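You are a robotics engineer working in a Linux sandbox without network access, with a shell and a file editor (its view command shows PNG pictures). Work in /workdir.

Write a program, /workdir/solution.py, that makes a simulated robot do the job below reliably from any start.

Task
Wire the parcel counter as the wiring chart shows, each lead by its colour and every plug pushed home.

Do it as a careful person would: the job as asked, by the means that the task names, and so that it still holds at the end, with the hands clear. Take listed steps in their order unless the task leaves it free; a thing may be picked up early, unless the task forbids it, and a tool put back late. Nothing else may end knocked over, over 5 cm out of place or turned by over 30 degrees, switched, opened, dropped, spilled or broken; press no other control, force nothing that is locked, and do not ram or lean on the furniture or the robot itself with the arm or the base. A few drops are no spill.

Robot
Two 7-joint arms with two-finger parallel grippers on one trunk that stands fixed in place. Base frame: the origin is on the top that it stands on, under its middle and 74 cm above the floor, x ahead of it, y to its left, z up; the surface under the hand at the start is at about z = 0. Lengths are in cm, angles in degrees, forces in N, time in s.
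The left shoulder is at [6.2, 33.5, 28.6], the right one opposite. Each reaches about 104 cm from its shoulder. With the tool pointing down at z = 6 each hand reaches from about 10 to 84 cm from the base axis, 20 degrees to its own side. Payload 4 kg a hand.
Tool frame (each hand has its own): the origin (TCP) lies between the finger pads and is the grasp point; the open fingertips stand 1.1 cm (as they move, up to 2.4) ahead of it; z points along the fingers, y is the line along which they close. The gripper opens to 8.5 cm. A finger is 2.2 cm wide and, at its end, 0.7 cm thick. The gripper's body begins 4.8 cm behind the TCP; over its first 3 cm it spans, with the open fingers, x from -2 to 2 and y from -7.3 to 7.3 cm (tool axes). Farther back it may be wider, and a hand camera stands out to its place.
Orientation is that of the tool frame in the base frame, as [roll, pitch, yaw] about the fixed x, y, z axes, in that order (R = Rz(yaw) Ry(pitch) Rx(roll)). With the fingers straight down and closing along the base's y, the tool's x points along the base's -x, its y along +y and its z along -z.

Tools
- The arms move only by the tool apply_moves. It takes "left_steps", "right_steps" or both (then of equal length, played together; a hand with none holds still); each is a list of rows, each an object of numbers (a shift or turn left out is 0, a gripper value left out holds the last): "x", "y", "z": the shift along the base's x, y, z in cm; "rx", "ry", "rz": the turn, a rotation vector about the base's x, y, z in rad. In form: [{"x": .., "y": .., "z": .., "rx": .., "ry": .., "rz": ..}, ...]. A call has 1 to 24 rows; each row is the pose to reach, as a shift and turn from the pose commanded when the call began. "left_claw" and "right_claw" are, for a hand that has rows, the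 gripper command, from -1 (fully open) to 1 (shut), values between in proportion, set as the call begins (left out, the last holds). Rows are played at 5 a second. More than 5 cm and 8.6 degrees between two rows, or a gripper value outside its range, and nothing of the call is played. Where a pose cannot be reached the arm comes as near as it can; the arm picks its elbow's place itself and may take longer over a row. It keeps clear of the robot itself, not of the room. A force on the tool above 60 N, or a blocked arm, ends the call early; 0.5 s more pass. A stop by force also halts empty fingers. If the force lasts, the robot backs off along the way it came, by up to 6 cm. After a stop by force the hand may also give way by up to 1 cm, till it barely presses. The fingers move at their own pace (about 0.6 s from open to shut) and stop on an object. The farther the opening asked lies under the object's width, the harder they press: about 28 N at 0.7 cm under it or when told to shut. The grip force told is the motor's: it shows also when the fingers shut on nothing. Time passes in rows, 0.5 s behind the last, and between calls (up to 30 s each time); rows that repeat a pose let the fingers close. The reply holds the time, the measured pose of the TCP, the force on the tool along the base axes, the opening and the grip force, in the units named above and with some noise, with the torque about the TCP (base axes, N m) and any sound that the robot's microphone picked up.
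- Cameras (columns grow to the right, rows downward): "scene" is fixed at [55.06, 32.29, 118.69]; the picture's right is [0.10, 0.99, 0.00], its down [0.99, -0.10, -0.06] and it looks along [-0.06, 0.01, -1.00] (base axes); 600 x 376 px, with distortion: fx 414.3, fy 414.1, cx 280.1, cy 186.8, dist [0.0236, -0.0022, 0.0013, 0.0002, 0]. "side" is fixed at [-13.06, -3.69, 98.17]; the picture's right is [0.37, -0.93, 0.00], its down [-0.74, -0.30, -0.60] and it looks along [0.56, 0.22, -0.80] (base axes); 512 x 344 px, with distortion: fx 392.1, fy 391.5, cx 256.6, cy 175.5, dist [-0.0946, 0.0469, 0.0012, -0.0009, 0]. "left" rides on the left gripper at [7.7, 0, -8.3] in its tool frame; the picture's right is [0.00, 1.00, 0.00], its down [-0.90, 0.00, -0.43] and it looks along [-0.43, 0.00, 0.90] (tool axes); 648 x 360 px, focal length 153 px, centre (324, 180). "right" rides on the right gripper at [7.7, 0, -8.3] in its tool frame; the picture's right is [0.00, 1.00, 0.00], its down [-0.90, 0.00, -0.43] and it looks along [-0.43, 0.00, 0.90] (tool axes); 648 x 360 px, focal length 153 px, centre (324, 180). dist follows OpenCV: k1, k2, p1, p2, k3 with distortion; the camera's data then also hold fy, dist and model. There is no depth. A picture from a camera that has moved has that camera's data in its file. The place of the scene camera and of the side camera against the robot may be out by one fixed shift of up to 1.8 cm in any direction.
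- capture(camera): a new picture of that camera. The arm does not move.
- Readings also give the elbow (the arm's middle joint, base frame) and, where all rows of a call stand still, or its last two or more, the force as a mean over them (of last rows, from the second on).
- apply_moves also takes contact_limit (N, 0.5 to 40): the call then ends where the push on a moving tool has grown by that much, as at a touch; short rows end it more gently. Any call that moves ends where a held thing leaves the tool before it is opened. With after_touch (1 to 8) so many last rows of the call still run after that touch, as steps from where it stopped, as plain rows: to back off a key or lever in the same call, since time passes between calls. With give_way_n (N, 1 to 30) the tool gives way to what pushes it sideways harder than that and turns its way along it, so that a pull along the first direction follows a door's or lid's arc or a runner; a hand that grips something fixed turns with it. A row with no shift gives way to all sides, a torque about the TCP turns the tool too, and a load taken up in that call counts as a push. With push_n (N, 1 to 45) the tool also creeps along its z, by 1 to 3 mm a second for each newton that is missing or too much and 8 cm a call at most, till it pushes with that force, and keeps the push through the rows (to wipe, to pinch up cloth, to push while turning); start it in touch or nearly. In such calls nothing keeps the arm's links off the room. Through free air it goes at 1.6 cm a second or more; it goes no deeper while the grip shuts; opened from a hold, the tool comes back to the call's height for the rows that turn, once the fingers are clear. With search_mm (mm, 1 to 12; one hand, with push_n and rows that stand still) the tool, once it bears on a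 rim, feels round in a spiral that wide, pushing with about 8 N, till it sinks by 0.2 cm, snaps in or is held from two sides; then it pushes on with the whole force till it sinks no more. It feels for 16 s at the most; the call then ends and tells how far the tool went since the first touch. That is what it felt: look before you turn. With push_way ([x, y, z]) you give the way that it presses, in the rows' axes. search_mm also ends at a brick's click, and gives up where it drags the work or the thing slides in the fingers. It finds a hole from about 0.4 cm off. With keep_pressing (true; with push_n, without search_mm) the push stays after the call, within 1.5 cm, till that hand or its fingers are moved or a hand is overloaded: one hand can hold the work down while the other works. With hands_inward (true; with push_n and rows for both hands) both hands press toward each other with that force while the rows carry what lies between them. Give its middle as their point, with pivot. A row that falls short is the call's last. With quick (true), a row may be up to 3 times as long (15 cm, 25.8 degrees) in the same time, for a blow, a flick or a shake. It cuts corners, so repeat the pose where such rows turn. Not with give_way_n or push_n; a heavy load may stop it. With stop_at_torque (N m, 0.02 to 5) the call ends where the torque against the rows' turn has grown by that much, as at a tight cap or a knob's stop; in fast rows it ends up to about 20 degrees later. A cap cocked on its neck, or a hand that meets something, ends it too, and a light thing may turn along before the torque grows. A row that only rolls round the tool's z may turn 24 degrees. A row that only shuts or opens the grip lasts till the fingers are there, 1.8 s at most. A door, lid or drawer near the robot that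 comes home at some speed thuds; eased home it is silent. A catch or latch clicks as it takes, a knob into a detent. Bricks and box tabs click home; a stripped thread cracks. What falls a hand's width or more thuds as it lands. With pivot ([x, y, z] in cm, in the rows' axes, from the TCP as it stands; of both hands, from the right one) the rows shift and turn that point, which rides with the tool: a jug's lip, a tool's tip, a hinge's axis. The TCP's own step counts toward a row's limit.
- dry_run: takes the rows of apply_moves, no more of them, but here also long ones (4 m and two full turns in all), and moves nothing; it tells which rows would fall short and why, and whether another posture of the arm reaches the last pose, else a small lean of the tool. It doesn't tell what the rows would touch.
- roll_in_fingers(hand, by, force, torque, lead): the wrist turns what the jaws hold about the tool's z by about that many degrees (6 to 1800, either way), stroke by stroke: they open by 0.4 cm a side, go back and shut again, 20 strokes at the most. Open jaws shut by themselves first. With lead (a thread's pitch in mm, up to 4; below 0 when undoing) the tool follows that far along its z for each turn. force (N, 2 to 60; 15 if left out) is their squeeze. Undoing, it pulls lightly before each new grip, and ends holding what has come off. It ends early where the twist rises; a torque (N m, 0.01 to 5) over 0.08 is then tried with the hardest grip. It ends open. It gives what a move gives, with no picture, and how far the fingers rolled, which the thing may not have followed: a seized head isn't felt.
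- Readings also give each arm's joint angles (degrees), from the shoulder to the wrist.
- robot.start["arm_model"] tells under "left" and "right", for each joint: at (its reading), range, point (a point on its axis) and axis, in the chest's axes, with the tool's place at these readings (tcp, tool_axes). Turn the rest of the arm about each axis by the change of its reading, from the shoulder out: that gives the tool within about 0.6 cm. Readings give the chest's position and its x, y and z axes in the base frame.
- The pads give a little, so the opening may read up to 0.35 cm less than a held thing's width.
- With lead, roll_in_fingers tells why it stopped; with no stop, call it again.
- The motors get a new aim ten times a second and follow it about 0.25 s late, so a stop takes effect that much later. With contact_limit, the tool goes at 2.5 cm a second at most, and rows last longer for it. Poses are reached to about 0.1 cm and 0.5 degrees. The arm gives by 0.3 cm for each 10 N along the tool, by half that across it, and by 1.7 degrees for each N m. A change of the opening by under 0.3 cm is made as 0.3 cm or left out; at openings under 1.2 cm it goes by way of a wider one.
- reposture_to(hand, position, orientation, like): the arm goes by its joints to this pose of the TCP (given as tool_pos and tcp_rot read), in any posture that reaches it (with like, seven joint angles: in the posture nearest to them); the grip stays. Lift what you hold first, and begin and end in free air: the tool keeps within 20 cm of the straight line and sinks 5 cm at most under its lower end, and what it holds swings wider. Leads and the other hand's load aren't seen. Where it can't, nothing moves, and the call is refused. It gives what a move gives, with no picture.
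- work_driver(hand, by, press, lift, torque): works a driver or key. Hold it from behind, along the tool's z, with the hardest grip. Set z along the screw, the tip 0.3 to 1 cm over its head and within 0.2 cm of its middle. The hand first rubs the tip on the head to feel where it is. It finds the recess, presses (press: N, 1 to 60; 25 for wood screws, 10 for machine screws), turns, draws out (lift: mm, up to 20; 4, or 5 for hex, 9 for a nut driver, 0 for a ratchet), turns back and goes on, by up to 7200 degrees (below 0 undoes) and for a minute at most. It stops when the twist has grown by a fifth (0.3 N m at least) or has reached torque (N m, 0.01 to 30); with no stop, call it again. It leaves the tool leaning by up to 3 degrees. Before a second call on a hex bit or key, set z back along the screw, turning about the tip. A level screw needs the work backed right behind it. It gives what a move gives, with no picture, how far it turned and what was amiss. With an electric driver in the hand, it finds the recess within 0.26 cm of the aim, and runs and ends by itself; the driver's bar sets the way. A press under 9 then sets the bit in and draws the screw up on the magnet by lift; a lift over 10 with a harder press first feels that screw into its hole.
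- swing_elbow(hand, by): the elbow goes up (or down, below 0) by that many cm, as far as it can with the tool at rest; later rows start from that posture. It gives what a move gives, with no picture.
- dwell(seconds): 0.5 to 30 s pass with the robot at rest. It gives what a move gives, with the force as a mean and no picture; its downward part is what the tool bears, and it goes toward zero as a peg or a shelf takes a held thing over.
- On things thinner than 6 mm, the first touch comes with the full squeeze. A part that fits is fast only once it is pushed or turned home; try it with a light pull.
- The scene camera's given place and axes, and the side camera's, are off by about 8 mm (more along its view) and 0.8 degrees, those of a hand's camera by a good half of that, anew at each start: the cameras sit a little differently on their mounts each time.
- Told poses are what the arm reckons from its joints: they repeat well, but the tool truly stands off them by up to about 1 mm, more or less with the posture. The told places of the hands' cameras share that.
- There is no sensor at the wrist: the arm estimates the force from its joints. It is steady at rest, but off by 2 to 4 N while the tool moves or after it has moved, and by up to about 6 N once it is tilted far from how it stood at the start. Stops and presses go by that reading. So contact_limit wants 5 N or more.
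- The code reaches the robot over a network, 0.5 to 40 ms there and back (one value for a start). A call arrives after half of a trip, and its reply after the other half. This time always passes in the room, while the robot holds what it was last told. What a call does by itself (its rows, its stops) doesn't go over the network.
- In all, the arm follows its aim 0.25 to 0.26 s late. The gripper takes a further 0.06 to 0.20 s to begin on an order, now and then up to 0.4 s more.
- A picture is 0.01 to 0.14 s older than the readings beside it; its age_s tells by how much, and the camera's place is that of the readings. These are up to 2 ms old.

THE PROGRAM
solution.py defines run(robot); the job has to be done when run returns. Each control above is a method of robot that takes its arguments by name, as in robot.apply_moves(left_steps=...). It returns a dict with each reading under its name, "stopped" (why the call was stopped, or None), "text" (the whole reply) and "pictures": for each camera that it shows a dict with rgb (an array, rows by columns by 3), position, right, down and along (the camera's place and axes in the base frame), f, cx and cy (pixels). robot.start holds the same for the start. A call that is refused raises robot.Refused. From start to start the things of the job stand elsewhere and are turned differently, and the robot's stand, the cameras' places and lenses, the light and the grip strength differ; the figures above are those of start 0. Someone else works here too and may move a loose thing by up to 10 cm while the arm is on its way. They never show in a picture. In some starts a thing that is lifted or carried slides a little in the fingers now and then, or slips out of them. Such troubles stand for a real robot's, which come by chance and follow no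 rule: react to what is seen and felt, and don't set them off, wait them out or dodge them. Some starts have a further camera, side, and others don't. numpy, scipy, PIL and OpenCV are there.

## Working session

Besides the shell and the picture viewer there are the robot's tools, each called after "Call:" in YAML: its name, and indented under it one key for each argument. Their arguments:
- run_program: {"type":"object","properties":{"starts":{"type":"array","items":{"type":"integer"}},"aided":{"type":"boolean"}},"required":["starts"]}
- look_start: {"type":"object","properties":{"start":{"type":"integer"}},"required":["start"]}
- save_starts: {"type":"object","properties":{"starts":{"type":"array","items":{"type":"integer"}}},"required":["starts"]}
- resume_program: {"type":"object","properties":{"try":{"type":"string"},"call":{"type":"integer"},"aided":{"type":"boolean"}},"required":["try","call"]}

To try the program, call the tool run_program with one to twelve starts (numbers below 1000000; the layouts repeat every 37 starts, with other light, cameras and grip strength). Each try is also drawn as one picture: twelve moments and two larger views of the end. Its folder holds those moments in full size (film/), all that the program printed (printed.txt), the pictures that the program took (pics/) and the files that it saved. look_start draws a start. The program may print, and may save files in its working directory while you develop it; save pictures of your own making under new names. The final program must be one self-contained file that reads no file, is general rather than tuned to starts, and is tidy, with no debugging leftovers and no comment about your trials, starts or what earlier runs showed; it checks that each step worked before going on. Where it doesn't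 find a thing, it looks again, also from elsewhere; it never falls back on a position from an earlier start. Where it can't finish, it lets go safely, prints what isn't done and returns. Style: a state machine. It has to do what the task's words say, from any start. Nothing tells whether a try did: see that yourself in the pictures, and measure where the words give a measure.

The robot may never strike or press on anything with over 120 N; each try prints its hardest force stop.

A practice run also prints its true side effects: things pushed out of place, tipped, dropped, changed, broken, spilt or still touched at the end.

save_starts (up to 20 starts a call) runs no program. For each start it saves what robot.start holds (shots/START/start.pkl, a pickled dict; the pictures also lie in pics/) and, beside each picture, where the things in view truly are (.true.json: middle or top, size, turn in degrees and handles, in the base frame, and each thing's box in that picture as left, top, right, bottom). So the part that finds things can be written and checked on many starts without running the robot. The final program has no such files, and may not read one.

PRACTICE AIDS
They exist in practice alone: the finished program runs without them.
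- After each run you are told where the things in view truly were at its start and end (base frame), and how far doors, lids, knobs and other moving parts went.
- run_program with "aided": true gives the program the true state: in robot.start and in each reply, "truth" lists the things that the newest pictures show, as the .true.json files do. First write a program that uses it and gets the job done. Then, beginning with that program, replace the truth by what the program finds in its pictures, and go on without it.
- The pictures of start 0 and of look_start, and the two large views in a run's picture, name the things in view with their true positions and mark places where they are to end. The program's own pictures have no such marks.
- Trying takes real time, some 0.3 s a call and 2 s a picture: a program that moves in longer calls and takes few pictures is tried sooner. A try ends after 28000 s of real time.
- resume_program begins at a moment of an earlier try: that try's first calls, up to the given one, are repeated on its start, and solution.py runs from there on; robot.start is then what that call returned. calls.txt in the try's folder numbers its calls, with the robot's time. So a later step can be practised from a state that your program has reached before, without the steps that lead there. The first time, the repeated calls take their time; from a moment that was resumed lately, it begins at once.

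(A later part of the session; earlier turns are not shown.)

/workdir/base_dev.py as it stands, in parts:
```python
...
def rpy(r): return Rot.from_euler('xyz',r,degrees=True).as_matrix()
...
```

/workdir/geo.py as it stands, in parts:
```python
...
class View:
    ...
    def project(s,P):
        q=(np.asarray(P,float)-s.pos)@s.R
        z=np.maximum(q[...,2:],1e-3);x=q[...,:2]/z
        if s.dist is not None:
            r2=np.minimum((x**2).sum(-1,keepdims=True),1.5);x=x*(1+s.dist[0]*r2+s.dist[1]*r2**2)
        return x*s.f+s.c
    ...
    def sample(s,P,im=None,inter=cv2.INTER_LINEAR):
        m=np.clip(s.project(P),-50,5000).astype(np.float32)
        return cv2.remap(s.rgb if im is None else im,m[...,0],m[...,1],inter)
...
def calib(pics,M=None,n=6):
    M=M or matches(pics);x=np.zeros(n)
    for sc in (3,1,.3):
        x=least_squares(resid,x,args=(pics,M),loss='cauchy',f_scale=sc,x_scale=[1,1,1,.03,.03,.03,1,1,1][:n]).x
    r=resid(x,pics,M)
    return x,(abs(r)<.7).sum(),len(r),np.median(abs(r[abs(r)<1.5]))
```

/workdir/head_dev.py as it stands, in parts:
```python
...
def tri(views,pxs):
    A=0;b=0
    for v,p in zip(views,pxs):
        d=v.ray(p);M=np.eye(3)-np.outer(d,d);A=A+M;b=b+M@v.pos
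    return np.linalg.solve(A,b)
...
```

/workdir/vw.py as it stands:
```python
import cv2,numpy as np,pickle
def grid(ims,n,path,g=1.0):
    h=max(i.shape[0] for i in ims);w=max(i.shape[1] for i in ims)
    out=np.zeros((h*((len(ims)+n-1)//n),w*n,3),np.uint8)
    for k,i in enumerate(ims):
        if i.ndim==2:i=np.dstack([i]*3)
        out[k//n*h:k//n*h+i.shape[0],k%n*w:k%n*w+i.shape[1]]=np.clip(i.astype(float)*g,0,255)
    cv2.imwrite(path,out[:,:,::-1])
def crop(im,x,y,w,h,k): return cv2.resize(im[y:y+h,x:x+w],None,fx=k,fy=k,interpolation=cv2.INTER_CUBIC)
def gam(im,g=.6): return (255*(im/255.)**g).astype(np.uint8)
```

Call:
run_program:
  starts: [0,1,5,6,18,23]
  aided: true

```text
start 0: the program ran to its end; ended at 62 s after 69 calls; force stops 0; side effects: none; picture: runs/004_start0/film.png
truly, at the start (base frame, cm): yellow lead middle [58.1, 58.8, 0.4]; yellow plug middle [68.2, 54.6, 0.6], turned -125.0 degrees; yellow plug middle [64.7, 50.2, 0.6], turned -128.0 degrees; red lead middle [51.8, 51.6, 0.3]; red plug middle [60.2, 44.7, 0.7], turned -146.0 degrees; red plug middle [55.6, 41.4, 0.7], turned -145.0 degrees; green lead middle [40.8, 39.3, 0.4]; green plug middle [49.9, 33.6, 0.6], turned -134.0 degrees; green plug middle [46.0, 29.7, 0.6], turned -135.0 degrees; blue lead middle [34.2, 36.6, 0.3]; blue plug middle [40.0, 27.2, 0.7], turned -162.0 degrees; blue plug middle [34.7, 25.7, 0.7], turned -163.0 degrees; orange lead middle [19.0, 18.0, 0.3]; orange plug middle [24.3, 8.4, 0.7], turned -166.0 degrees; orange plug middle [18.9, 7.0, 0.7], turned -165.0 degrees
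truly, at the end (base frame, cm): yellow lead middle [58.1, 58.8, 0.4]; yellow plug middle [68.2, 54.6, 0.6], turned -125.0 degrees; yellow plug middle [64.7, 50.2, 0.6], turned -128.0 degrees; red lead middle [51.8, 51.6, 0.3]; red plug middle [60.2, 44.7, 0.7], turned -146.0 degrees; red plug middle [55.6, 41.4, 0.7], turned -145.0 degrees; green lead middle [40.8, 39.3, 0.4]; green plug middle [49.9, 33.6, 0.6], turned -134.0 degrees; green plug middle [46.0, 29.7, 0.6], turned -135.0 degrees; blue lead middle [34.2, 36.6, 0.3]; blue plug middle [40.0, 27.2, 0.7], turned -162.0 degrees; blue plug middle [34.7, 25.7, 0.7], turned -163.0 degrees; orange lead middle [19.0, 18.0, 0.3]; orange plug middle [24.3, 8.4, 0.7], turned -166.0 degrees; orange plug middle [18.9, 7.0, 0.7], turned -165.0 degrees

start 1: the program ran to its end; ended at 63 s after 69 calls; force stops 0; side effects: none; picture: runs/004_start1/film.png
truly, at the start (base frame, cm): yellow lead middle [67.8, 63.7, 0.3]; yellow plug middle [78.6, 63.1, 0.6], turned -108.0 degrees; yellow plug middle [76.9, 57.8, 0.6], turned -108.0 degrees; red lead middle [53.4, 52.7, 0.3]; red plug middle [63.9, 51.3, 0.7], turned -109.0 degrees; red plug middle [62.2, 46.1, 0.7], turned -115.0 degrees; green lead middle [45.1, 40.5, 0.3]; green plug middle [55.4, 41.6, 0.6], turned -98.0 degrees; green plug middle [55.4, 36.8, 0.6], turned -103.0 degrees; blue lead middle [31.8, 31.3, 0.3]; blue plug middle [42.6, 29.0, 0.7], turned -116.0 degrees; blue plug middle [40.1, 24.0, 0.7], turned -116.0 degrees; orange lead middle [18.9, 20.8, 0.3]; orange plug middle [26.5, 12.9, 0.7], turned -151.0 degrees; orange plug middle [21.6, 10.2, 0.7], turned -151.0 degrees
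truly, at the end (base frame, cm): yellow lead middle [67.8, 63.7, 0.3]; yellow plug middle [78.6, 63.1, 0.6], turned -108.0 degrees; yellow plug middle [76.9, 57.8, 0.6], turned -108.0 degrees; red lead middle [53.4, 52.7, 0.3]; red plug middle [63.9, 51.3, 0.7], turned -109.0 degrees; red plug middle [62.2, 46.1, 0.7], turned -115.0 degrees; green lead middle [45.1, 40.5, 0.3]; green plug middle [55.4, 41.6, 0.6], turned -98.0 degrees; green plug middle [55.4, 36.8, 0.6], turned -103.0 degrees; blue lead middle [31.8, 31.3, 0.3]; blue plug middle [42.6, 29.0, 0.7], turned -116.0 degrees; blue plug middle [40.1, 24.0, 0.7], turned -116.0 degrees; orange lead middle [18.9, 20.8, 0.3]; orange plug middle [26.5, 12.9, 0.7], turned -151.0 degrees; orange plug middle [21.6, 10.2, 0.7], turned -151.0 degrees
plug short 2.245573423426636 8]
right_elbow: [15.91, -12.1, 63.71]
left joints allow a turn about the tool's z of: [140.0, -210.0]
chest position: [0.0, 0.01, 28.59]
chest axes: [[1.0, 0.0, 0.0], [0.0, 1.0, 0.0], [0.0, 0.0, 1.0]]
plug short 7.148272518587967 8]
right_elbow: [15.91, -12.1, 63.71]
left joints allow a turn about the tool's z of: [140.0, -210.0]
chest position: [0.0, 0.01, 28.59]
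chest axes: [[1.0, 0.0, 0.0], [0.0, 1.0, 0.0], [0.0, 0.0, 1.0]]

start 5: the program ran to its end; ended at 41 s after 48 calls; force stops 0; side effects: none; picture: runs/004_start5/film.png
truly, at the start (base frame, cm): yellow lead middle [23.2, 22.5, 0.3]; yellow plug middle [34.1, 21.8, 0.6], turned -109.0 degrees; yellow plug middle [32.2, 16.5, 0.6], turned -109.0 degrees; red lead middle [21.8, -0.9, 0.3]; red plug middle [31.7, 3.3, 0.7], turned -81.0 degrees; red plug middle [32.6, -2.2, 0.7], turned -82.0 degrees; green lead middle [20.1, -13.6, 0.3]; green plug middle [30.4, -9.9, 0.6], turned -85.0 degrees; green plug middle [30.8, -15.5, 0.6], turned -86.0 degrees; blue lead middle [22.5, -37.7, 0.3]; blue plug middle [30.9, -30.8, 0.7], turned -64.0 degrees; blue plug middle [33.5, -35.7, 0.7], turned -66.0 degrees; orange lead middle [22.7, -50.5, 0.3]; orange plug middle [31.1, -43.1, 0.7], turned -61.0 degrees; orange plug middle [33.5, -48.2, 0.7], turned -64.0 degrees
truly, at the end (base frame, cm): yellow lead middle [23.2, 22.5, 0.3]; yellow plug middle [34.1, 21.8, 0.6], turned -109.0 degrees; yellow plug middle [32.2, 16.5, 0.6], turned -109.0 degrees; red lead middle [21.8, -0.9, 0.3]; red plug middle [31.7, 3.3, 0.7], turned -81.0 degrees; red plug middle [32.6, -2.2, 0.7], turned -82.0 degrees; green lead middle [20.1, -13.6, 0.3]; green plug middle [30.4, -9.9, 0.6], turned -85.0 degrees; green plug middle [30.8, -15.5, 0.6], turned -86.0 degrees; blue lead middle [22.5, -37.7, 0.3]; blue plug middle [30.9, -30.8, 0.7], turned -64.0 degrees; blue plug middle [33.5, -35.7, 0.7], turned -66.0 degrees; orange lead middle [22.7, -50.5, 0.3]; orange plug middle [31.1, -43.1, 0.7], turned -61.0 degrees; orange plug middle [33.5,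 -48.2, 0.7], turned -64.0 degrees
P stopped in row 2 (left hand): the arm was blocked (upper arm on something outside); the commanded pose is now the measured one
cal short 8.874694360934354 0, 1.0]]
hardest press of base, trunk or arm so far: 51 N
stops so far: 3
stopped in row 2 (left hand): the arm was blocked (upper arm on something outside); the commanded pose is now the measured one
STOP stopped in row 3 (left hand): the arm was blocked; the commanded pose is now the measured one
cal short 11.883480129995588 .0001, 1.0, 0.0002], [0.0, -0.0002, 1.0]]
hardest press of base, trunk or arm so far: 51 N
stops so far: 4
stopped in row 3 (left hand): the arm was blocked; the commanded pose is now the measured one
STOP stopped in row 3 (left hand): the arm was blocked (upper arm on something outside); the commanded pose is now the measured one
cal short 4.214522511507084 3, 1.0]]
hardest press of base, trunk or arm so far: 58 N
stops so far: 5
stopped in row 3 (left hand): the arm was blocked (upper arm on something outside); the commanded pose is now the measured one
STOP stopped in row 2 (left hand): the arm was blocked (upper arm on something outside); the commanded pose is now the measured one
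plug short 5.3853969213048725 3, 1.0]]
hardest press of base, trunk or arm so far: 58 N
stops so far: 6
stopped in row 2 (left hand): the arm was blocked (upper arm on something outside); the commanded pose is now the measured one
STOP stopped in row 2 (left hand): the arm was blocked (upper arm on something outside); the commanded pose is now the measured one
open short 14.063121986244731 0, 1.0]]
hardest press of base, trunk or arm so far: 58 N
stops so far: 7
stopped in row 2 (left hand): the arm was blocked (upper arm on something outside); the commanded pose is now the measured one
STOP stopped in row 2 (left hand): the arm was blocked (upper arm on something outside); the commanded pose is now the measured one
shut short 12.413230844546474 0, 1.0]]
hardest press of base, trunk or arm so far: 58 N
stops so far: 8
stopped in row 2 (left hand): the arm was blocked (upper arm on something outside); the commanded pose is now the measured one
STOP stopped in row 2 (left hand): the arm was blocked (upper arm on something outside); the commanded pose is now the measured one
shut short 11.194757701710207 0, 1.0]]
hardest press of base, trunk or arm so far: 58 N
stops so far: 9
stopped in row 2 (left hand): the arm was blocked (upper arm on something outside); the commanded pose is now the measured one

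start 6: the program ran to its end; ended at 63 s after 69 calls; force stops 0; side effects: none; picture: runs/004_start6/film.png
truly, at the start (base frame, cm): yellow lead middle [58.4, 62.0, 0.3]; yellow plug middle [68.5, 58.1, 0.6], turned -126.0 degrees; yellow plug middle [65.3, 53.6, 0.6], turned -126.0 degrees; red lead middle [46.0, 45.7, 0.3]; red plug middle [56.8, 46.8, 0.7], turned -99.0 degrees; red plug middle [56.0, 41.3, 0.7], turned -100.0 degrees; green lead middle [45.9, 36.8, 0.4]; green plug middle [55.9, 32.7, 0.6], turned -128.0 degrees; green plug middle [52.6, 28.2, 0.6], turned -127.0 degrees; blue lead middle [32.1, 28.1, 0.3]; blue plug middle [37.9, 18.8, 0.7], turned -163.0 degrees; blue plug middle [32.5, 17.2, 0.7], turned -163.0 degrees; orange lead middle [19.3, 10.2, 0.3]; orange plug middle [28.7, 4.4, 0.7], turned -137.0 degrees; orange plug middle [24.6, 0.5, 0.7], turned -137.0 degrees
truly, at the end (base frame, cm): yellow lead middle [58.4, 62.0, 0.3]; yellow plug middle [68.5, 58.1, 0.6], turned -126.0 degrees; yellow plug middle [65.3, 53.6, 0.6], turned -126.0 degrees; red lead middle [46.0, 45.7, 0.3]; red plug middle [56.8, 46.8, 0.7], turned -99.0 degrees; red plug middle [56.0, 41.3, 0.7], turned -100.0 degrees; green lead middle [45.9, 36.8, 0.4]; green plug middle [55.9, 32.7, 0.6], turned -128.0 degrees; green plug middle [52.6, 28.2, 0.6], turned -127.0 degrees; blue lead middle [32.1, 28.1, 0.3]; blue plug middle [37.9, 18.8, 0.7], turned -163.0 degrees; blue plug middle [32.5, 17.2, 0.7], turned -163.0 degrees; orange lead middle [19.3, 10.2, 0.3]; orange plug middle [28.7, 4.4, 0.7], turned -137.0 degrees; orange plug middle [24.6, 0.5, 0.7], turned -137.0 degrees

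start 18: the program ran to its end; ended at 65 s after 69 calls; force stops 0; side effects: none; picture: runs/004_start18/film.png
truly, at the start (base frame, cm): yellow lead middle [54.5, 51.6, 0.4]; yellow plug middle [59.8, 42.1, 0.6], turned -166.0 degrees; yellow plug middle [54.4, 40.7, 0.6], turned -166.0 degrees; red lead middle [51.5, 43.0, 0.3]; red plug middle [59.2, 35.3, 0.7], turned -150.0 degrees; red plug middle [54.3, 32.5, 0.7], turned -150.0 degrees; green lead middle [35.2, 31.0, 0.3]; green plug middle [45.4, 27.3, 0.6], turned -125.0 degrees; green plug middle [42.2, 22.7, 0.6], turned -125.0 degrees; blue lead middle [16.5, 14.3, 0.3]; blue plug middle [27.4, 15.0, 0.7], turned -101.0 degrees; blue plug middle [26.4, 9.5, 0.7], turned -101.0 degrees; orange lead middle [9.2, 12.4, 0.4]; orange plug middle [15.6, 3.4, 0.7], turned -160.0 degrees; orange plug middle [10.4, 1.5, 0.7], turned -160.0 degrees
truly, at the end (base frame, cm): yellow lead middle [54.5, 51.6, 0.4]; yellow plug middle [59.8, 42.1, 0.6], turned -166.0 degrees; yellow plug middle [54.4, 40.7, 0.6], turned -166.0 degrees; red lead middle [51.5, 43.0, 0.3]; red plug middle [59.2, 35.3, 0.7], turned -150.0 degrees; red plug middle [54.3, 32.5, 0.7], turned -150.0 degrees; green lead middle [35.2, 31.0, 0.3]; green plug middle [45.4, 27.3, 0.6], turned -125.0 degrees; green plug middle [42.2, 22.7, 0.6], turned -125.0 degrees; blue lead middle [16.5, 14.3, 0.3]; blue plug middle [27.4, 15.0, 0.7], turned -101.0 degrees; blue plug middle [26.4, 9.5, 0.7], turned -101.0 degrees; orange lead middle [9.2, 12.4, 0.4]; orange plug middle [15.6, 3.4, 0.7], turned -160.0 degrees; orange plug middle [10.4, 1.5, 0.7], turned -160.0 degrees
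sock short 4.110149923330935 ]
right_elbow: [17.09, -10.5, 62.41]
left joints allow a turn about the tool's z of: [220.0, -170.0]
chest position: [-0.0, 0.01, 28.56]
chest axes: [[1.0, 0.0, 0.0], [0.0, 1.0, 0.0], [0.0, 0.0, 1.0]]

start 23: the program ran to its end; ended at 66 s after 69 calls; force stops 0; side effects: none; picture: runs/004_start23/film.png
truly, at the start (base frame, cm): yellow lead middle [80.1, 71.9, 0.3]; yellow plug middle [86.5, 63.2, 0.6], turned -159.0 degrees; yellow plug middle [81.3, 61.2, 0.6], turned -159.0 degrees; red lead middle [68.5, 57.9, 0.3]; red plug middle [76.6, 50.7, 0.7], turned -147.0 degrees; red plug middle [71.9, 47.6, 0.7], turned -146.0 degrees; green lead middle [52.1, 50.0, 0.3]; green plug middle [61.6, 44.8, 0.6], turned -133.0 degrees; green plug middle [57.7, 40.8, 0.6], turned -133.0 degrees; blue lead middle [42.3, 34.5, 0.3]; blue plug middle [48.4, 25.4, 0.7], turned -161.0 degrees; blue plug middle [43.1, 23.6, 0.7], turned -161.0 degrees; orange lead middle [21.2, 18.1, 0.3]; orange plug middle [32.2, 18.6, 0.7], turned -102.0 degrees; orange plug middle [31.0, 13.2, 0.7], turned -102.0 degrees
truly, at the end (base frame, cm): yellow lead middle [80.1, 71.9, 0.3]; yellow plug middle [86.5, 63.2, 0.6], turned -159.0 degrees; yellow plug middle [81.3, 61.2, 0.6], turned -159.0 degrees; red lead middle [68.5, 57.9, 0.3]; red plug middle [76.6, 50.7, 0.7], turned -147.0 degrees; red plug middle [71.9, 47.6, 0.7], turned -146.0 degrees; green lead middle [52.1, 50.0, 0.3]; green plug middle [61.6, 44.8, 0.6], turned -133.0 degrees; green plug middle [57.7, 40.8, 0.6], turned -133.0 degrees; blue lead middle [42.3, 34.5, 0.3]; blue plug middle [48.4, 25.4, 0.7], turned -161.0 degrees; blue plug middle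 [43.1, 23.6, 0.7], turned -161.0 degrees; orange lead middle [21.2, 18.1, 0.3]; orange plug middle [32.2, 18.6, 0.7], turned -102.0 degrees; orange plug middle [31.0, 13.2, 0.7], turned -102.0 degrees
plug short 11.110666046641848 right_elbow: [16.19, -11.58, 63.33]
left joints allow a turn about the tool's z of: [100.0, -240.0]
chest position: [-0.01, 0.01, 28.57]
chest axes: [[1.0, 0.0, 0.0], [0.0, 1.0, 0.0], [0.0, 0.0, 1.0]]
plug short 15.354243713058613 right_elbow: [16.19, -11.58, 63.33]
left joints allow a turn about the tool's z of: [100.0, -240.0]
chest position: [-0.01, 0.01, 28.57]
chest axes: [[1.0, 0.0, 0.0], [0.0, 1.0, 0.0], [0.0, 0.0, 1.0]]
```

View /workdir/runs/004_start5/film.png

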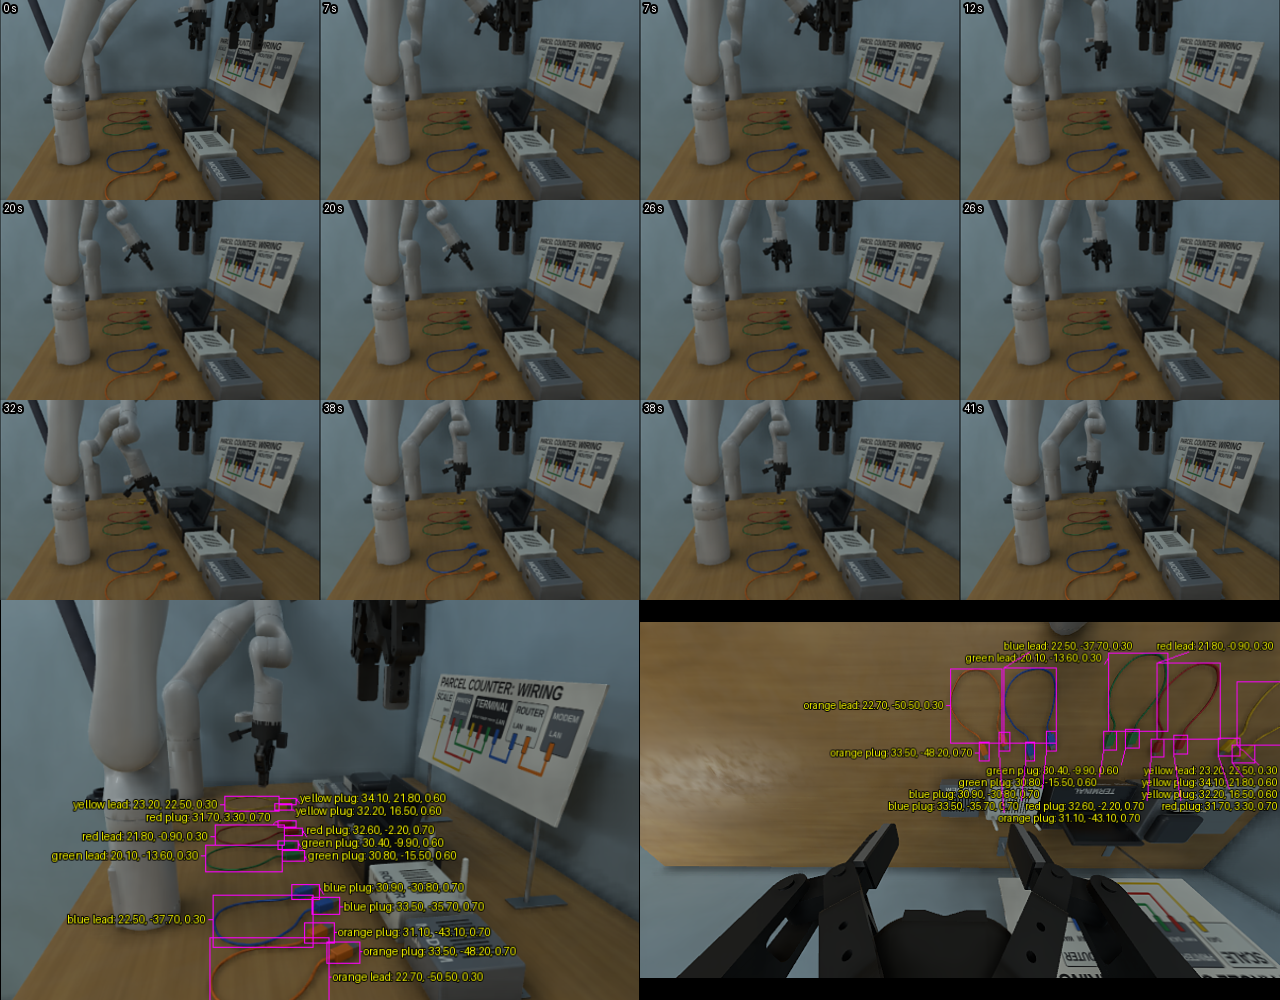

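```bash
cd /workdir; grep -E "STOP|short" runs/004_start5/printed.txt | cut -c1-130 | head -6; python3 -c "
import pickle
for s in pickle.load(open('runs/004_start5/shots_left.pkl','rb')): r=s['read'];print(s['tag'],r['left_tool_pos'],r['left_joint angles'],r['left_elbow'],bool(r['stopped']))
print(r['right_elbow'],r['right_joint angles'])
for s in (5,15,34,36,35):
    r=pickle.load(open(f'shots/{s}/start.pkl','rb'));print(s,r['left_joint angles'],r['left_elbow'],r['right_joint angles'],r['right_elbow'])
"
```

```text
STOP stopped in row 4 (left hand): the arm was blocked (upper arm on something outside); the commanded pose is now the measured on
cal short 3.7649568390620387 3, 1.0]]
STOP stopped in row 2 (left hand): the arm was blocked (upper arm on something outside); the commanded pose is now the measured on
cal short 2.882967221457779 0, 1.0]]
STOP stopped in row 2 (left hand): the arm was blocked (upper arm on something outside); the commanded pose is now the measured on
cal short 8.874694360934354 0, 1.0]]
over [30.96, 21.99, 32.96] [14.1, -4.5, -8.6, 106.7, -0.6, 77.8, 157.5] [2.8, 34.41, 70.52] False
chart [50.95, 1.44, 36.02] [37.8, 14.9, -20.3, 97.4, 54.7, 53.8, 95.5] [14.7, 26.9, 69.3] False
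cal [35.01, 22.03, 17.98] [13.8, 10.8, -7.5, 121.3, 1.6, 48.0, 157.7] [13.7, 31.7, 69.91] False
cal [33.84, 26.33, 18.02] [-29.3, 12.5, -49.2, 124.1, 12.8, 48.2, 175.5] [13.2, 37.88, 69.8] True
cal [34.98, 21.97, 19.0] [17.5, 23.0, -29.4, 111.4, 29.8, 70.7, 117.6] [21.58, 28.68, 67.41] False
cal [37.97, 21.97, 18.98] [11.4, 1.8, -24.3, 142.5, 65.9, 20.7, 84.6] [7.11, 33.41, 70.6] False
cal [37.87, 21.75, 19.11] [-39.2, 8.2, -77.7, 141.1, 70.4, 27.0, 82.1] [9.52, 37.19, 70.31] True
cal [33.03, 13.99, 18.01] [-15.5, 28.6, -69.5, 116.8, 32.5, 56.9, 69.6] [24.61, 39.11, 65.79] False
cal [32.67, 13.92, 18.07] [-13.9, 25.9, -65.8, 117.2, 29.0, 55.2, 75.1] [23.09, 38.2, 66.71] True
cal [32.79, 16.21, 19.17] [-19.4, 23.1, -68.7, 118.4, 28.3, 56.1, 80.1] [20.7, 39.2, 67.51] True
cal [32.95, 16.14, 18.99] [-19.6, 23.0, -70.1, 119.6, 30.9, 55.0, 84.0] [20.6, 39.2, 67.6] True
sock [34.95, 12.03, 7.4] [21.4, 31.3, -36.0, 135.4, 83.2, 33.4, 51.2] [26.3, 25.79, 64.72] False
sock [34.89, 2.98, 7.41] [30.7, 37.3, -38.5, 122.4, 72.1, 41.7, 56.4] [28.0, 20.7, 62.3] False
sock [34.93, -2.5, 7.42] [35.6, 41.4, -39.3, 113.5, 67.9, 46.8, 59.4] [28.79, 17.51, 60.41] False
sock [34.9, -10.96, 7.38] [42.9, 48.0, -39.6, 98.2, 63.3, 54.5, 64.7] [29.2, 12.4, 56.99] False
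plug [30.31, -9.88, 7.95] [31.3, 51.2, -50.5, 93.7, 45.1, 57.4, 78.0] [34.2, 16.78, 55.3] False
plug [32.51, -2.11, 7.87] [20.6, 47.1, -51.7, 104.3, 46.2, 52.5, 78.4] [34.8, 23.02, 57.6] False
plug [31.65, 3.29, 7.88] [14.3, 43.0, -52.3, 113.5, 46.8, 47.6, 77.7] [33.69, 26.69, 59.69] False
plug [32.14, 16.51, 7.94] [-11.0, 40.6, -61.8, 128.3, 54.4, 44.5, 110.3] [32.29, 39.01, 60.9] False
plug [32.1, 16.8, 7.95] [-11.5, 40.6, -62.1, 128.6, 54.5, 44.7, 111.5] [32.21, 39.29, 60.91] True
open [30.65, 16.67, 8.2] [-11.4, 40.3, -63.2, 129.2, 52.5, 45.1, 111.2] [32.1, 39.19, 61.0] True
shut [28.83, 16.63, 8.65] [-11.5, 40.0, -64.8, 129.9, 49.5, 45.8, 110.8] [31.9, 39.19, 61.19] True
shut [27.39, 16.52, 9.01] [-11.6, 39.5, -66.1, 130.6, 47.2, 46.1, 110.2] [31.6, 39.19, 61.41] True
[12.51, -33.39, 70.21] [2.7, 8.2, 47.1, 92.1, -6.0, 82.4, -135.1]
5 [33.1, 43.3, -8.9, 42.7, 6.2, 94.3, 140.8] [30.41, 17.7, 59.31] [2.3, 23.2, 43.9, 75.0, -15.8, 87.9, -140.2] [23.0, -33.02, 67.1]
15 [12.3, 6.9, -25.5, 83.7, 3.0, 90.0, 142.4] [10.79, 32.6, 70.4] [-22.0, 18.9, -58.9, 89.7, 16.4, 80.5, 141.8] [17.9, -38.68, 68.6]
34 [-4.4, 15.3, -36.4, 85.6, 9.1, 82.1, 147.7] [16.6, 34.5, 69.32] [11.4, 7.2, -26.7, 80.4, 3.2, 93.3, 142.2] [11.01, -32.59, 70.4]
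36 [27.4, -1.6, -0.6, 94.9, 0.0, 86.5, 151.9] [5.21, 33.99, 70.59] [-25.7, 18.3, -62.9, 86.5, 16.2, 85.0, 142.6] [17.0, -39.31, 68.68]
35 [-89.7, 5.2, -19.1, 96.4, 1.8, 78.9, -110.0] [5.4, 36.59, 70.49] [111.1, -35.2, 80.9, 115.2, 36.2, 74.6, 136.8] [15.5, -54.7, 63.29]
```

```bash
cd /workdir; cat > cal2.py <<'E'
from geo import *
from vw import *
from base_dev import rpy
import time
HAND=np.array([[20,360],[120,245],[235,192],[290,192],[290,275],[358,275],[358,192],[413,192],[528,245],[628,360]])
def free_mask(shape):
    m=np.zeros(shape[:2],np.uint8);m[3:-3,3:-3]=255;cv2.fillPoly(m,[HAND],0);return m
def tracks(pics,O,H,res=.1):
    a=np.radians(H);n=np.array([np.cos(a),np.sin(a),0]);u=np.array([-n[1],n[0],0])
    U,N=np.meshgrid(np.arange(-32,32,res),np.arange(-30,14,res))
    V=[View(p) for p in pics];M=[]
    for z,sel in ((.3,N<-2),(5.5,N>0)):
        P=O+U[...,None]*u+N[...,None]*n+[0,0,z]
        I=[];K=[]
        for v in V:
            g=np.log(v.rgb.astype(np.float32).mean(2)+8)
            w=v.sample(P,g,cv2.INTER_CUBIC);k=v.sample(P,free_mask(g.shape))==255
            w=cv2.GaussianBlur(w,(0,0),1)-cv2.GaussianBlur(w*k,(0,0),5)/(cv2.GaussianBlur(k.astype(np.float32),(0,0),5)+1e-3)
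            I.append(np.clip(128+150*w*k,0,255).astype(np.uint8));K.append(cv2.erode(k.astype(np.uint8),np.ones((25,25))))
        back=lambda v,q:v.project(O+(q[:,:1]*res-32)*u+(q[:,1:]*res-30)*n+[0,0,z])
        for i in range(len(V)):
            p=cv2.goodFeaturesToTrack(I[i],120,.03,10,mask=K[i]*sel.astype(np.uint8),blockSize=11)
            if p is None: continue
            for j in range(i):
                q,ok,_=cv2.calcOpticalFlowPyrLK(I[i],I[j],p,None,winSize=(21,21),maxLevel=2)
                good=[]
                for a,b,o in zip(p[:,0],q[:,0],ok[:,0]):
                    x,y=np.clip(np.round(b).astype(int),0,np.array(U.shape[::-1])-1)
                    good.append(bool(o and K[j][y,x]) and cv2.matchTemplate(cv2.getRectSubPix(I[i],(21,21),tuple(map(float,a))),cv2.getRectSubPix(I[j],(21,21),tuple(map(float,b))),cv2.TM_CCOEFF_NORMED)[0,0]>.9)
                good=np.array(good)
                if good.any():M.append((i,j,back(V[i],p[good,0]),back(V[j],q[good,0])))
    return M
def load(s,run='004'):
    S=pickle.load(open(f'runs/{run}_start{s}/shots_left.pkl','rb'));H,O=pickle.load(open(f'runs/{run}_start{s}/row.pkl','rb'));return S,H,O
if __name__=='__main__':
  mounts={}
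  for s in (0,1,5,6,18,23):
    S,H,O=load(s)
    if s==5:O=O+[0,25,0]
    P=[x['pic'] for x in S if x['tag']=='cal'];t=time.time()
    M=tracks(P,O,H);r=calib(P,M);mounts[s]=r[0];print(s,*r,time.time()-t);print('   ',*calib(P,M,9))
    for sub in ([0,1,2,3,4,5],[1,3,5,6,7,8]):
        print('   ',*calib(P,[m for m in M if m[0] in sub and m[1] in sub]))
    if s==0:
        for x in S[:7]:
            r=x['read'];R=rpy(r['left_tcp_rot']);p=x['pic'];C=np.c_[p['right'],p['down'],p['along']]
            print('      ',R.T@(p['position']-r['left_tool_pos']),Rot.from_matrix(R.T@C).as_euler('zyx',degrees=True),r['left_tool_pos']-x['cmd'][0],np.degrees(Rot.from_matrix(R@x['cmd'][1].T).as_rotvec()))
  pickle.dump(mounts,open('mounts.pkl','wb'))
E
python3 cal2.py
```

```text
0 [-0.211  0.361  0.863 -0.002 -0.007 -0.002] 492 519 0.1480921844080903 1.4820168018341064
    [-0.247  0.405  0.612 -0.004 -0.007 -0.002  1.616 -0.326  0.727] 493 519 0.14091271705309985
    [-0.168  0.423  0.879 -0.003 -0.007 -0.   ] 193 205 0.1289782272613908
    [-0.269  0.381  0.869 -0.001 -0.004 -0.004] 199 208 0.07818642273606112
       [ 7.729 -0.034 -8.17 ] [ 90.022 -25.469   0.045] [-0.016 -0.04  -0.03 ] [-0.071  0.071 -0.2  ]
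       [ 7.808 -0.028 -8.232] [ 90.004 -25.47    0.064] [-0.018  0.042  0.   ] [ 0.05  -0.05   0.071]
       [ 7.714 -0.077 -8.143] [ 89.944 -25.427  -0.03 ] [ 0.005  0.039 -0.02 ] [-0.071 -0.071 -0.1  ]
       [ 7.695 -0.046 -8.18 ] [ 89.951 -25.469  -0.024] [0.023 0.048 0.01 ] [ 0.  -0.   0.1]
       [ 7.711 -0.084 -8.179] [ 90.031 -25.508   0.009] [-0.055  0.039  0.03 ] [-0.141  0.    -0.2  ]
       [ 7.805 -0.054 -8.215] [ 90.036 -25.438  -0.025] [0.014 0.06  0.02 ] [0.071 0.071 0.2  ]
       [ 7.755  0.017 -8.174] [ 89.925 -25.474   0.034] [-0.005  0.029  0.04 ] [ 0.283  0.    -0.   ]
1 [-0.14   0.331  0.317 -0.     0.003  0.005] 913 1013 0.15603790075028248 1.8821191787719727
    [-0.176  0.364  0.12  -0.001  0.002  0.006  1.234 -0.345  0.44 ] 918 1013 0.15327095700450788
    [-0.142  0.254  0.312 -0.001  0.003  0.004] 335 372 0.16385537369711797
    [-0.198  0.356  0.31   0.001  0.004  0.007] 330 355 0.11798480192167868
5 [ 0.558  0.164  0.564  0.007  0.    -0.003] 638 647 0.08914991415931484 1.4493343830108643
    [ 0.763  0.157  0.164  0.002  0.002 -0.005  2.563  1.523  1.065] 640 647 0.0905764882410097
    [0.593 0.183 0.491 0.008 0.002 0.001] 219 223 0.08236762036278991
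    [ 0.242  0.319  0.576  0.016  0.007 -0.017] 341 346 0.04914750314427306
6 [-0.264  0.14  -0.019 -0.001  0.011  0.   ] 716 786 0.1044764699825399 1.6919887065887451
    [-0.287  0.097 -0.079 -0.     0.011  0.     0.458 -0.18  -0.3  ] 720 786 0.10903917964836285
    [-0.301  0.129  0.    -0.002  0.012  0.001] 241 263 0.08817190951227986
    [-0.238  0.132 -0.001 -0.001  0.01   0.   ] 288 315 0.09094523164095937
18 [-0.316  0.033  0.04   0.    -0.01   0.   ] 544 560 0.09138172243553933 1.6074936389923096
    [-0.254  0.054 -0.147  0.    -0.009  0.     1.146  0.36   0.189] 544 560 0.08571492172321526
    [-0.28   0.076  0.002  0.002 -0.009  0.003] 241 248 0.05510844796496239
    [-0.283  0.045  0.027  0.001 -0.01  -0.001] 213 220 0.07138188769522683
23 [-0.378  0.029 -0.205 -0.002 -0.    -0.001] 706 768 0.11344854018694704 1.4311327934265137
    [-0.382  0.042 -0.363 -0.002 -0.001 -0.001  1.013 -0.161  0.268] 710 768 0.11085569811698051
    [-0.333  0.044 -0.22  -0.001 -0.002 -0.001] 283 319 0.12240120465845683
    [-0.399  0.044 -0.204 -0.     0.    -0.001] 289 298 0.0942553071174641
```

```bash
cd /workdir; cat > t3.py <<'E'
from cal2 import *
C0=Rot.from_euler('zyx',[90,-25.48,0],degrees=True).as_matrix()
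def alt(x):
    p=dict(x['pic']);R=np.c_[p['right'],p['down'],p['along']]@C0.T
    p['position']=np.array(x['read']['left_tool_pos'])+R@[7.7,0,-8.3];return p
if __name__=='__main__':
  mounts={}
  for s in (0,1,5,6,18,23):
    S,H,O=load(s)
    if s==5:O=O+[0,25,0]
    X=[x for x in S if x['tag']=='cal' and not x['read']['stopped']];P=[x['pic'] for x in X]
    M=tracks(P,O,H);print(s,*calib(P,M));P2=[alt(x) for x in X];r=calib(P2,M);print('  ',*r);mounts[s]=r[0]
    if s in(0,6): print(np.array([alt(x)['position']-x['pic']['position'] for x in S]).T.round(2))
E
python3 t3.py
```

```text
0 [-0.211  0.361  0.863 -0.002 -0.007 -0.002] 492 519 0.1480921844080903
   [-0.236  0.375  0.832 -0.002 -0.005 -0.003] 492 519 0.1155236526246954
[[ 0.05  0.05  0.06  0.04  0.03  0.07  0.07  0.03  0.04  0.07  0.09  0.07  0.01  0.06  0.06  0.07  0.05  0.05  0.07  0.04  0.05  0.04  0.03  0.06  0.02  0.05  0.05
   0.04  0.08  0.06  0.03  0.06  0.06  0.06]
 [ 0.01  0.01  0.03  0.01  0.02  0.   -0.01 -0.01  0.02  0.01  0.01  0.01  0.03  0.    0.04  0.02  0.02 -0.02  0.01 -0.01 -0.02 -0.01  0.02  0.02  0.    0.05  0.01
   0.02 -0.    0.    0.01  0.02  0.02  0.02]
 [ 0.13  0.13  0.16  0.12  0.14  0.14  0.12  0.13  0.14  0.11  0.15  0.14  0.14  0.11  0.14  0.15  0.1   0.13  0.14  0.12  0.12  0.13  0.14  0.12  0.14  0.15  0.11
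   0.12  0.12  0.13  0.14  0.17  0.17  0.17]]
1 [-0.14   0.331  0.317 -0.     0.003  0.005] 913 1013 0.15603790075028248
   [-0.145  0.345  0.332  0.     0.004  0.005] 910 1013 0.1465720618108038
5 [ 0.728 -0.026  0.335  0.008  0.001  0.001] 71 73 0.07975858146676551
   [ 0.62  -0.008  0.422  0.007  0.002  0.   ] 71 73 0.08032291680729883
6 [-0.264  0.14  -0.019 -0.001  0.011  0.   ] 716 786 0.1044764699825399
   [-0.27   0.172 -0.006 -0.001  0.011 -0.   ] 716 786 0.10181635114338305
[[-0.02 -0.02  0.01  0.    0.01  0.05  0.01  0.03  0.03  0.   -0.    0.    0.01  0.01  0.    0.    0.01  0.03  0.01  0.   -0.01  0.02  0.01  0.01  0.    0.01  0.01
  -0.01 -0.01  0.01  0.01  0.01  0.01  0.01]
 [ 0.06  0.07  0.06  0.06  0.05  0.06  0.07  0.04  0.06  0.03  0.06  0.05  0.04  0.05  0.03  0.06  0.03  0.07  0.07  0.03  0.04  0.05  0.05  0.06  0.06  0.03  0.06
   0.05  0.08  0.04  0.03  0.07  0.07  0.07]
 [ 0.1   0.11  0.1   0.11  0.07  0.08  0.1   0.1   0.09  0.09  0.09  0.09  0.09  0.08  0.09  0.07  0.07  0.1   0.07  0.09  0.09  0.11  0.1   0.08  0.08  0.11  0.07
   0.12  0.1   0.09  0.09  0.07  0.06  0.06]]
18 [-0.316  0.033  0.04   0.    -0.01   0.   ] 544 560 0.09138172243553933
   [-0.346  0.077  0.083  0.002 -0.009 -0.001] 544 560 0.08660732778016064
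23 [-0.378  0.029 -0.205 -0.002 -0.    -0.001] 706 768 0.11344854018694704
   [-0.333  0.044 -0.202 -0.001 -0.001 -0.002] 712 768 0.1075817775427724
```

```bash
cd /workdir; cat > sock.py <<'E'
from t3 import *
import os
SOCK=[(31,'usb',0),(22,'round',0),(16.5,'usb',0),(8,'usb',1),(2.7,'round',1),(-2.7,'usb',1),(-8,'lan',1),(-17.3,'lan',0),(-23.7,'lan',0),(-34.3,'lan',0)]
HOLE=dict(usb=(1.3,.55),lan=(1.3,.9),round=(.6,.6))
res=.05
def template(kind,rim):
    w,h=HOLE[kind];U,Zz=np.meshgrid(np.arange(-26,27)*res,np.arange(-19,20)*res)
    d=np.hypot(U,Zz)-w/2 if kind=='round' else np.maximum(abs(U)-w/2,abs(Zz)-h/2)
    t=-1/(1+np.exp(d/.04))
    if rim:t=.3*t+np.exp(-.5*((d-.1)/.08)**2)
    return t.astype(np.float32)
def frame(H):
    a=np.radians(H);n=np.array([np.cos(a),np.sin(a),0]);return n,np.array([-n[1],n[0],0])
Z=np.array([0,0,1.])
def response(v,c,n,u,kind,rim):
    U,Zz=np.meshgrid(np.arange(-100,101)*res,np.arange(-60,61)*res)
    P=c+U[...,None]*u+Zz[...,None]*Z
    g=np.sqrt(v.rgb.astype(np.float32).mean(2));w=v.sample(P,g,cv2.INTER_CUBIC);k=v.sample(P,free_mask(g.shape))
    T=template(kind,rim);r=cv2.matchTemplate(w,T,cv2.TM_CCOEFF_NORMED)*(k[19:-19,26:-26]>0)
    def at(Q):
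        d=Q-v.pos;q=v.pos+d*(((c-v.pos)@n)/(d@n))[...,None]-c
        from scipy.ndimage import map_coordinates
        return map_coordinates(r,[q[...,2]/res+41,q@u/res+74],order=1)
    return at
def mounts():
    if os.path.exists('mounts2.pkl'): return pickle.load(open('mounts2.pkl','rb'))
    out={}
    for s in (0,1,5,6,18,23):
        S,H,O=load(s)
        if s==5:O=O+[0,25,0]
        P=[alt(x) for x in S if x['tag']=='cal'];out[s]=calib(P,tracks(P,O,H))[0]
    pickle.dump(out,open('mounts2.pkl','wb'));return out
if __name__=='__main__':
  MT=mounts();ims=[]
  for s in (0,1,6,18,23):
    S,H,O=load(s);n,u=frame(H)
    V=[View(alt(x),MT[s]) for x in S if x['tag']=='sock']
    out=[];sc=[];row=[]
    for su,kind,rim in SOCK:
        c=O+su*u+2.6*Z
        vs=[v for v in V if abs((v.pos-c)@u)<12]
        R=[response(v,c,n,u,kind,rim) for v in vs]
        A,B,C=np.meshgrid(np.arange(-2.5,2.5,.05),np.arange(-3,3,.05),np.arange(-.4,.4,.05))
        Q=c+A[...,None]*u+B[...,None]*n+C[...,None]*Z
        t=sum(r(Q) for r in R)/len(R);q=Q.reshape(-1,3)[t.argmax()]
        px=[]
        for v,r in zip(vs,R):
            A,C=np.meshgrid(np.arange(-.3,.3,.01),np.arange(-.3,.3,.01));Q=(q+A[...,None]*u+C[...,None]*Z).reshape(-1,3);w=r(Q);w=np.maximum(w-.85*w.max(),0);px.append(v.project(w@Q/w.sum()))
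        q=tri(vs,px)
        out.append(q);sc.append(t.max())
        U,Zz=np.meshgrid(np.arange(30,-30,-.5)*res,np.arange(24,-24,-.5)*res)
        row.append(gam(np.mean([v.sample(q+U[...,None]*u+Zz[...,None]*Z,inter=cv2.INTER_CUBIC) for v in vs],0)))
    ims+=row
    out=np.array(out);m=out[3:7].mean(0);d=np.linalg.svd(out-out.mean(0))[2][0];d*=np.sign(d@u);nn=np.array([d[1],-d[0],0])
    print(s,m,np.degrees(np.arctan2(nn[1],nn[0])));print(((out-m)@d).round(2));print(((out-m)@nn).round(2));print(out[:,2].round(2));print(np.round(sc,2))
  grid(ims,10,'v/a.png',1.2)
E
python3 sock.py
```

```text
/workdir/sock.py:48: RuntimeWarning: invalid value encountered in divide
  A,C=np.meshgrid(np.arange(-.3,.3,.01),np.arange(-.3,.3,.01));Q=(q+A[...,None]*u+C[...,None]*Z).reshape(-1,3);w=r(Q);w=np.maximum(w-.85*w.max(),0);px.append(v.project(w@Q/w.sum()))
Traceback (most recent call last):
  File "/workdir/sock.py", line 54, in <module>
    out=np.array(out);m=out[3:7].mean(0);d=np.linalg.svd(out-out.mean(0))[2][0];d*=np.sign(d@u);nn=np.array([d[1],-d[0],0])
                                           ~~~~~~~~~~~~~^^^^^^^^^^^^^^^^^
numpy.linalg.LinAlgError: SVD did not converge
```

View /workdir/v/a.png

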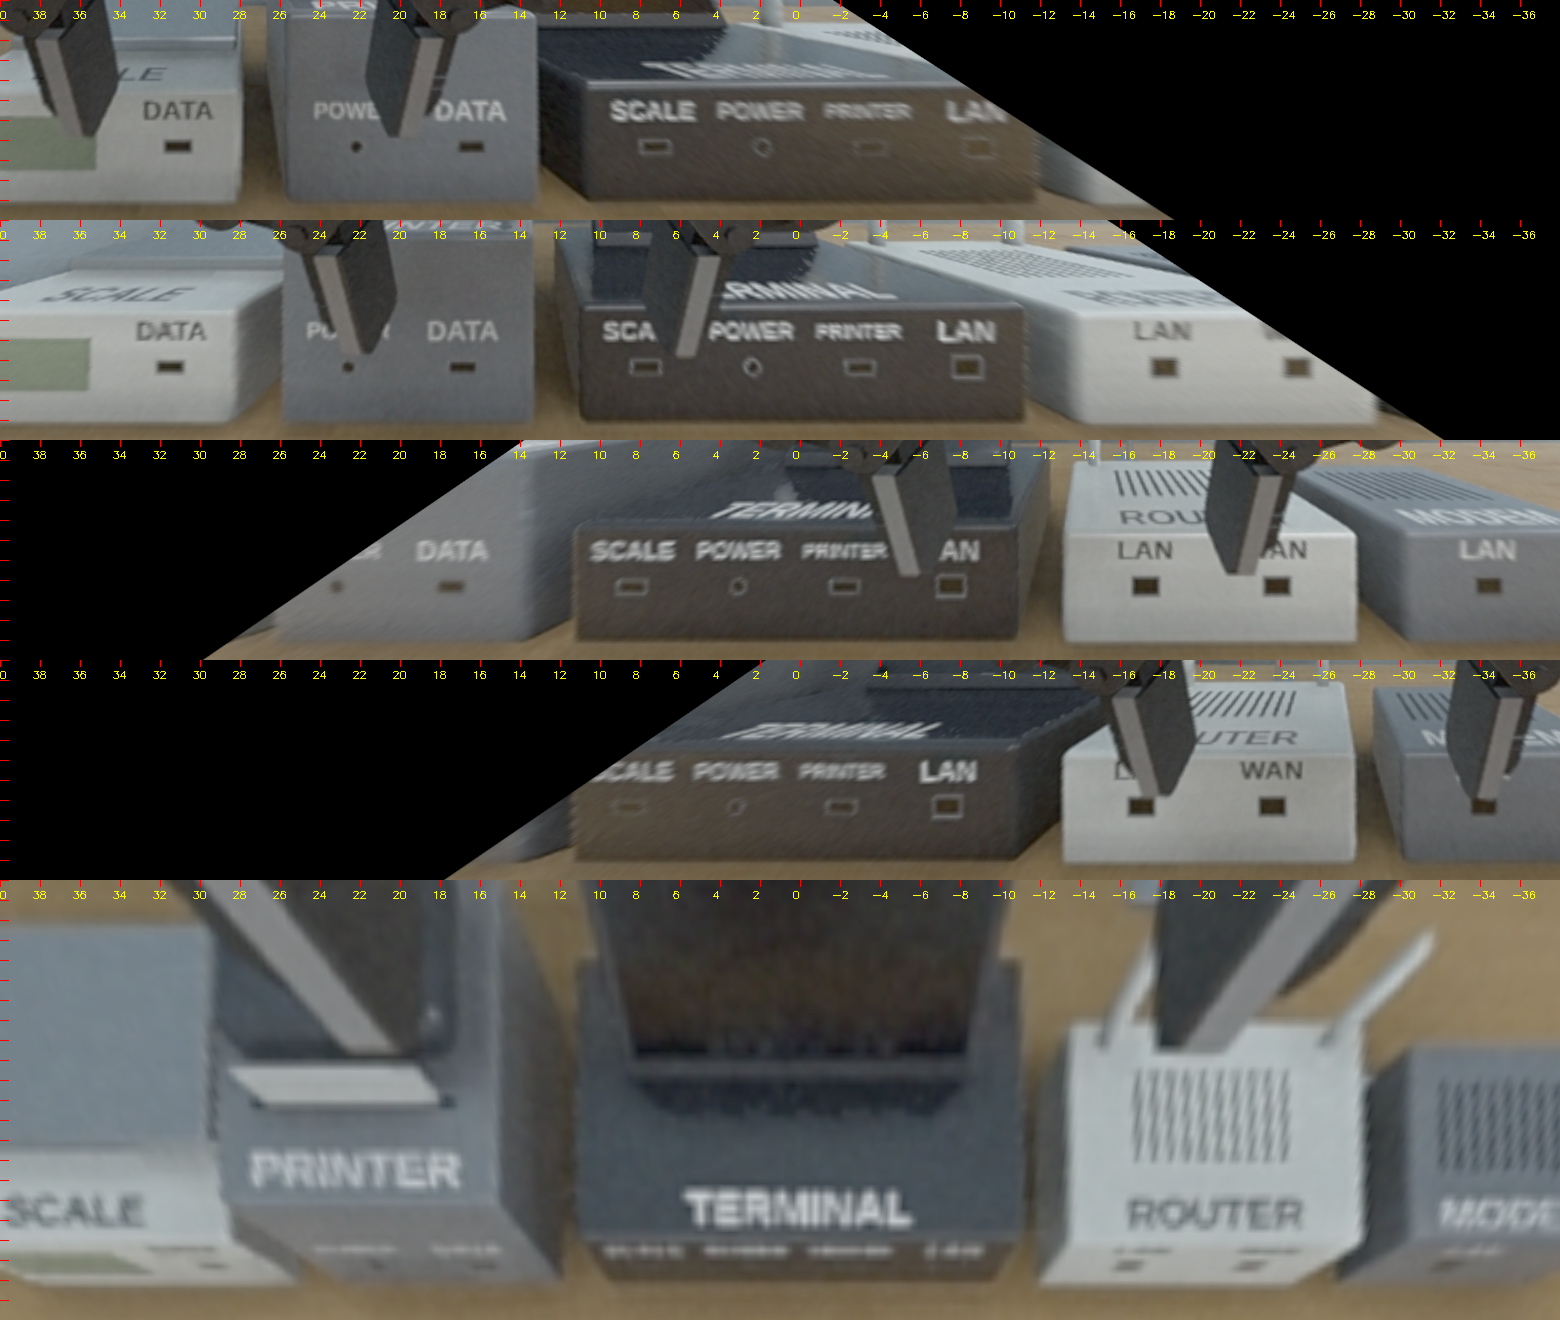

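```bash
cd /workdir; rm v/a.png; sed -i 's/^        px=\[\]$/        px=[];vs,R=zip(*[(v,r) for v,r in zip(vs,R) if r(q[None])[0]>.3])/; s/^        q=tri(vs,px)/        q=tri(vs,px) if len(vs)>1 else q/' sock.py; python3 sock.py
```

```text
0 [55.579 23.883  2.487] -45.6507707580292
[ 30.9   22.31  16.65   7.76   2.61  -2.59  -7.79 -17.34 -23.73 -36.87]
[-1.26 -0.42 -1.1  -0.75  0.41  0.32  0.03 -0.62  0.81 -2.3 ]
[2.95 2.5  2.95 2.85 2.2  2.35 2.55 2.95 2.2  2.01]
[0.49 0.3  0.29 0.16 0.18 0.12 0.15 0.32 0.32 0.53]Traceback (most recent call last):
  File "/workdir/sock.py", line 46, in <module>
    px=[];vs,R=zip(*[(v,r) for v,r in zip(vs,R) if r(q[None])[0]>.3])
          ^^^^
ValueError: not enough values to unpack (expected 2, got 0)
```

View /workdir/v/a.png

```text
The path /workdir/v/a.png does not exist. Please provide a valid path.
```

```bash
cd /workdir; python3 -c "
from sock import *
ims=[]
for s in (0,1,6,18,23,5):
    S,H,O=load(s);X=[x for x in S if x['tag']=='sock']
    im=gam(X[min(4,len(X)-1)]['pic']['rgb']).copy();cv2.polylines(im,[HAND],True,(255,0,0));ims.append(crop(im,174,140,300,120,2))
grid(ims,2,'v/a.png')"
```

```text
(no output)
```

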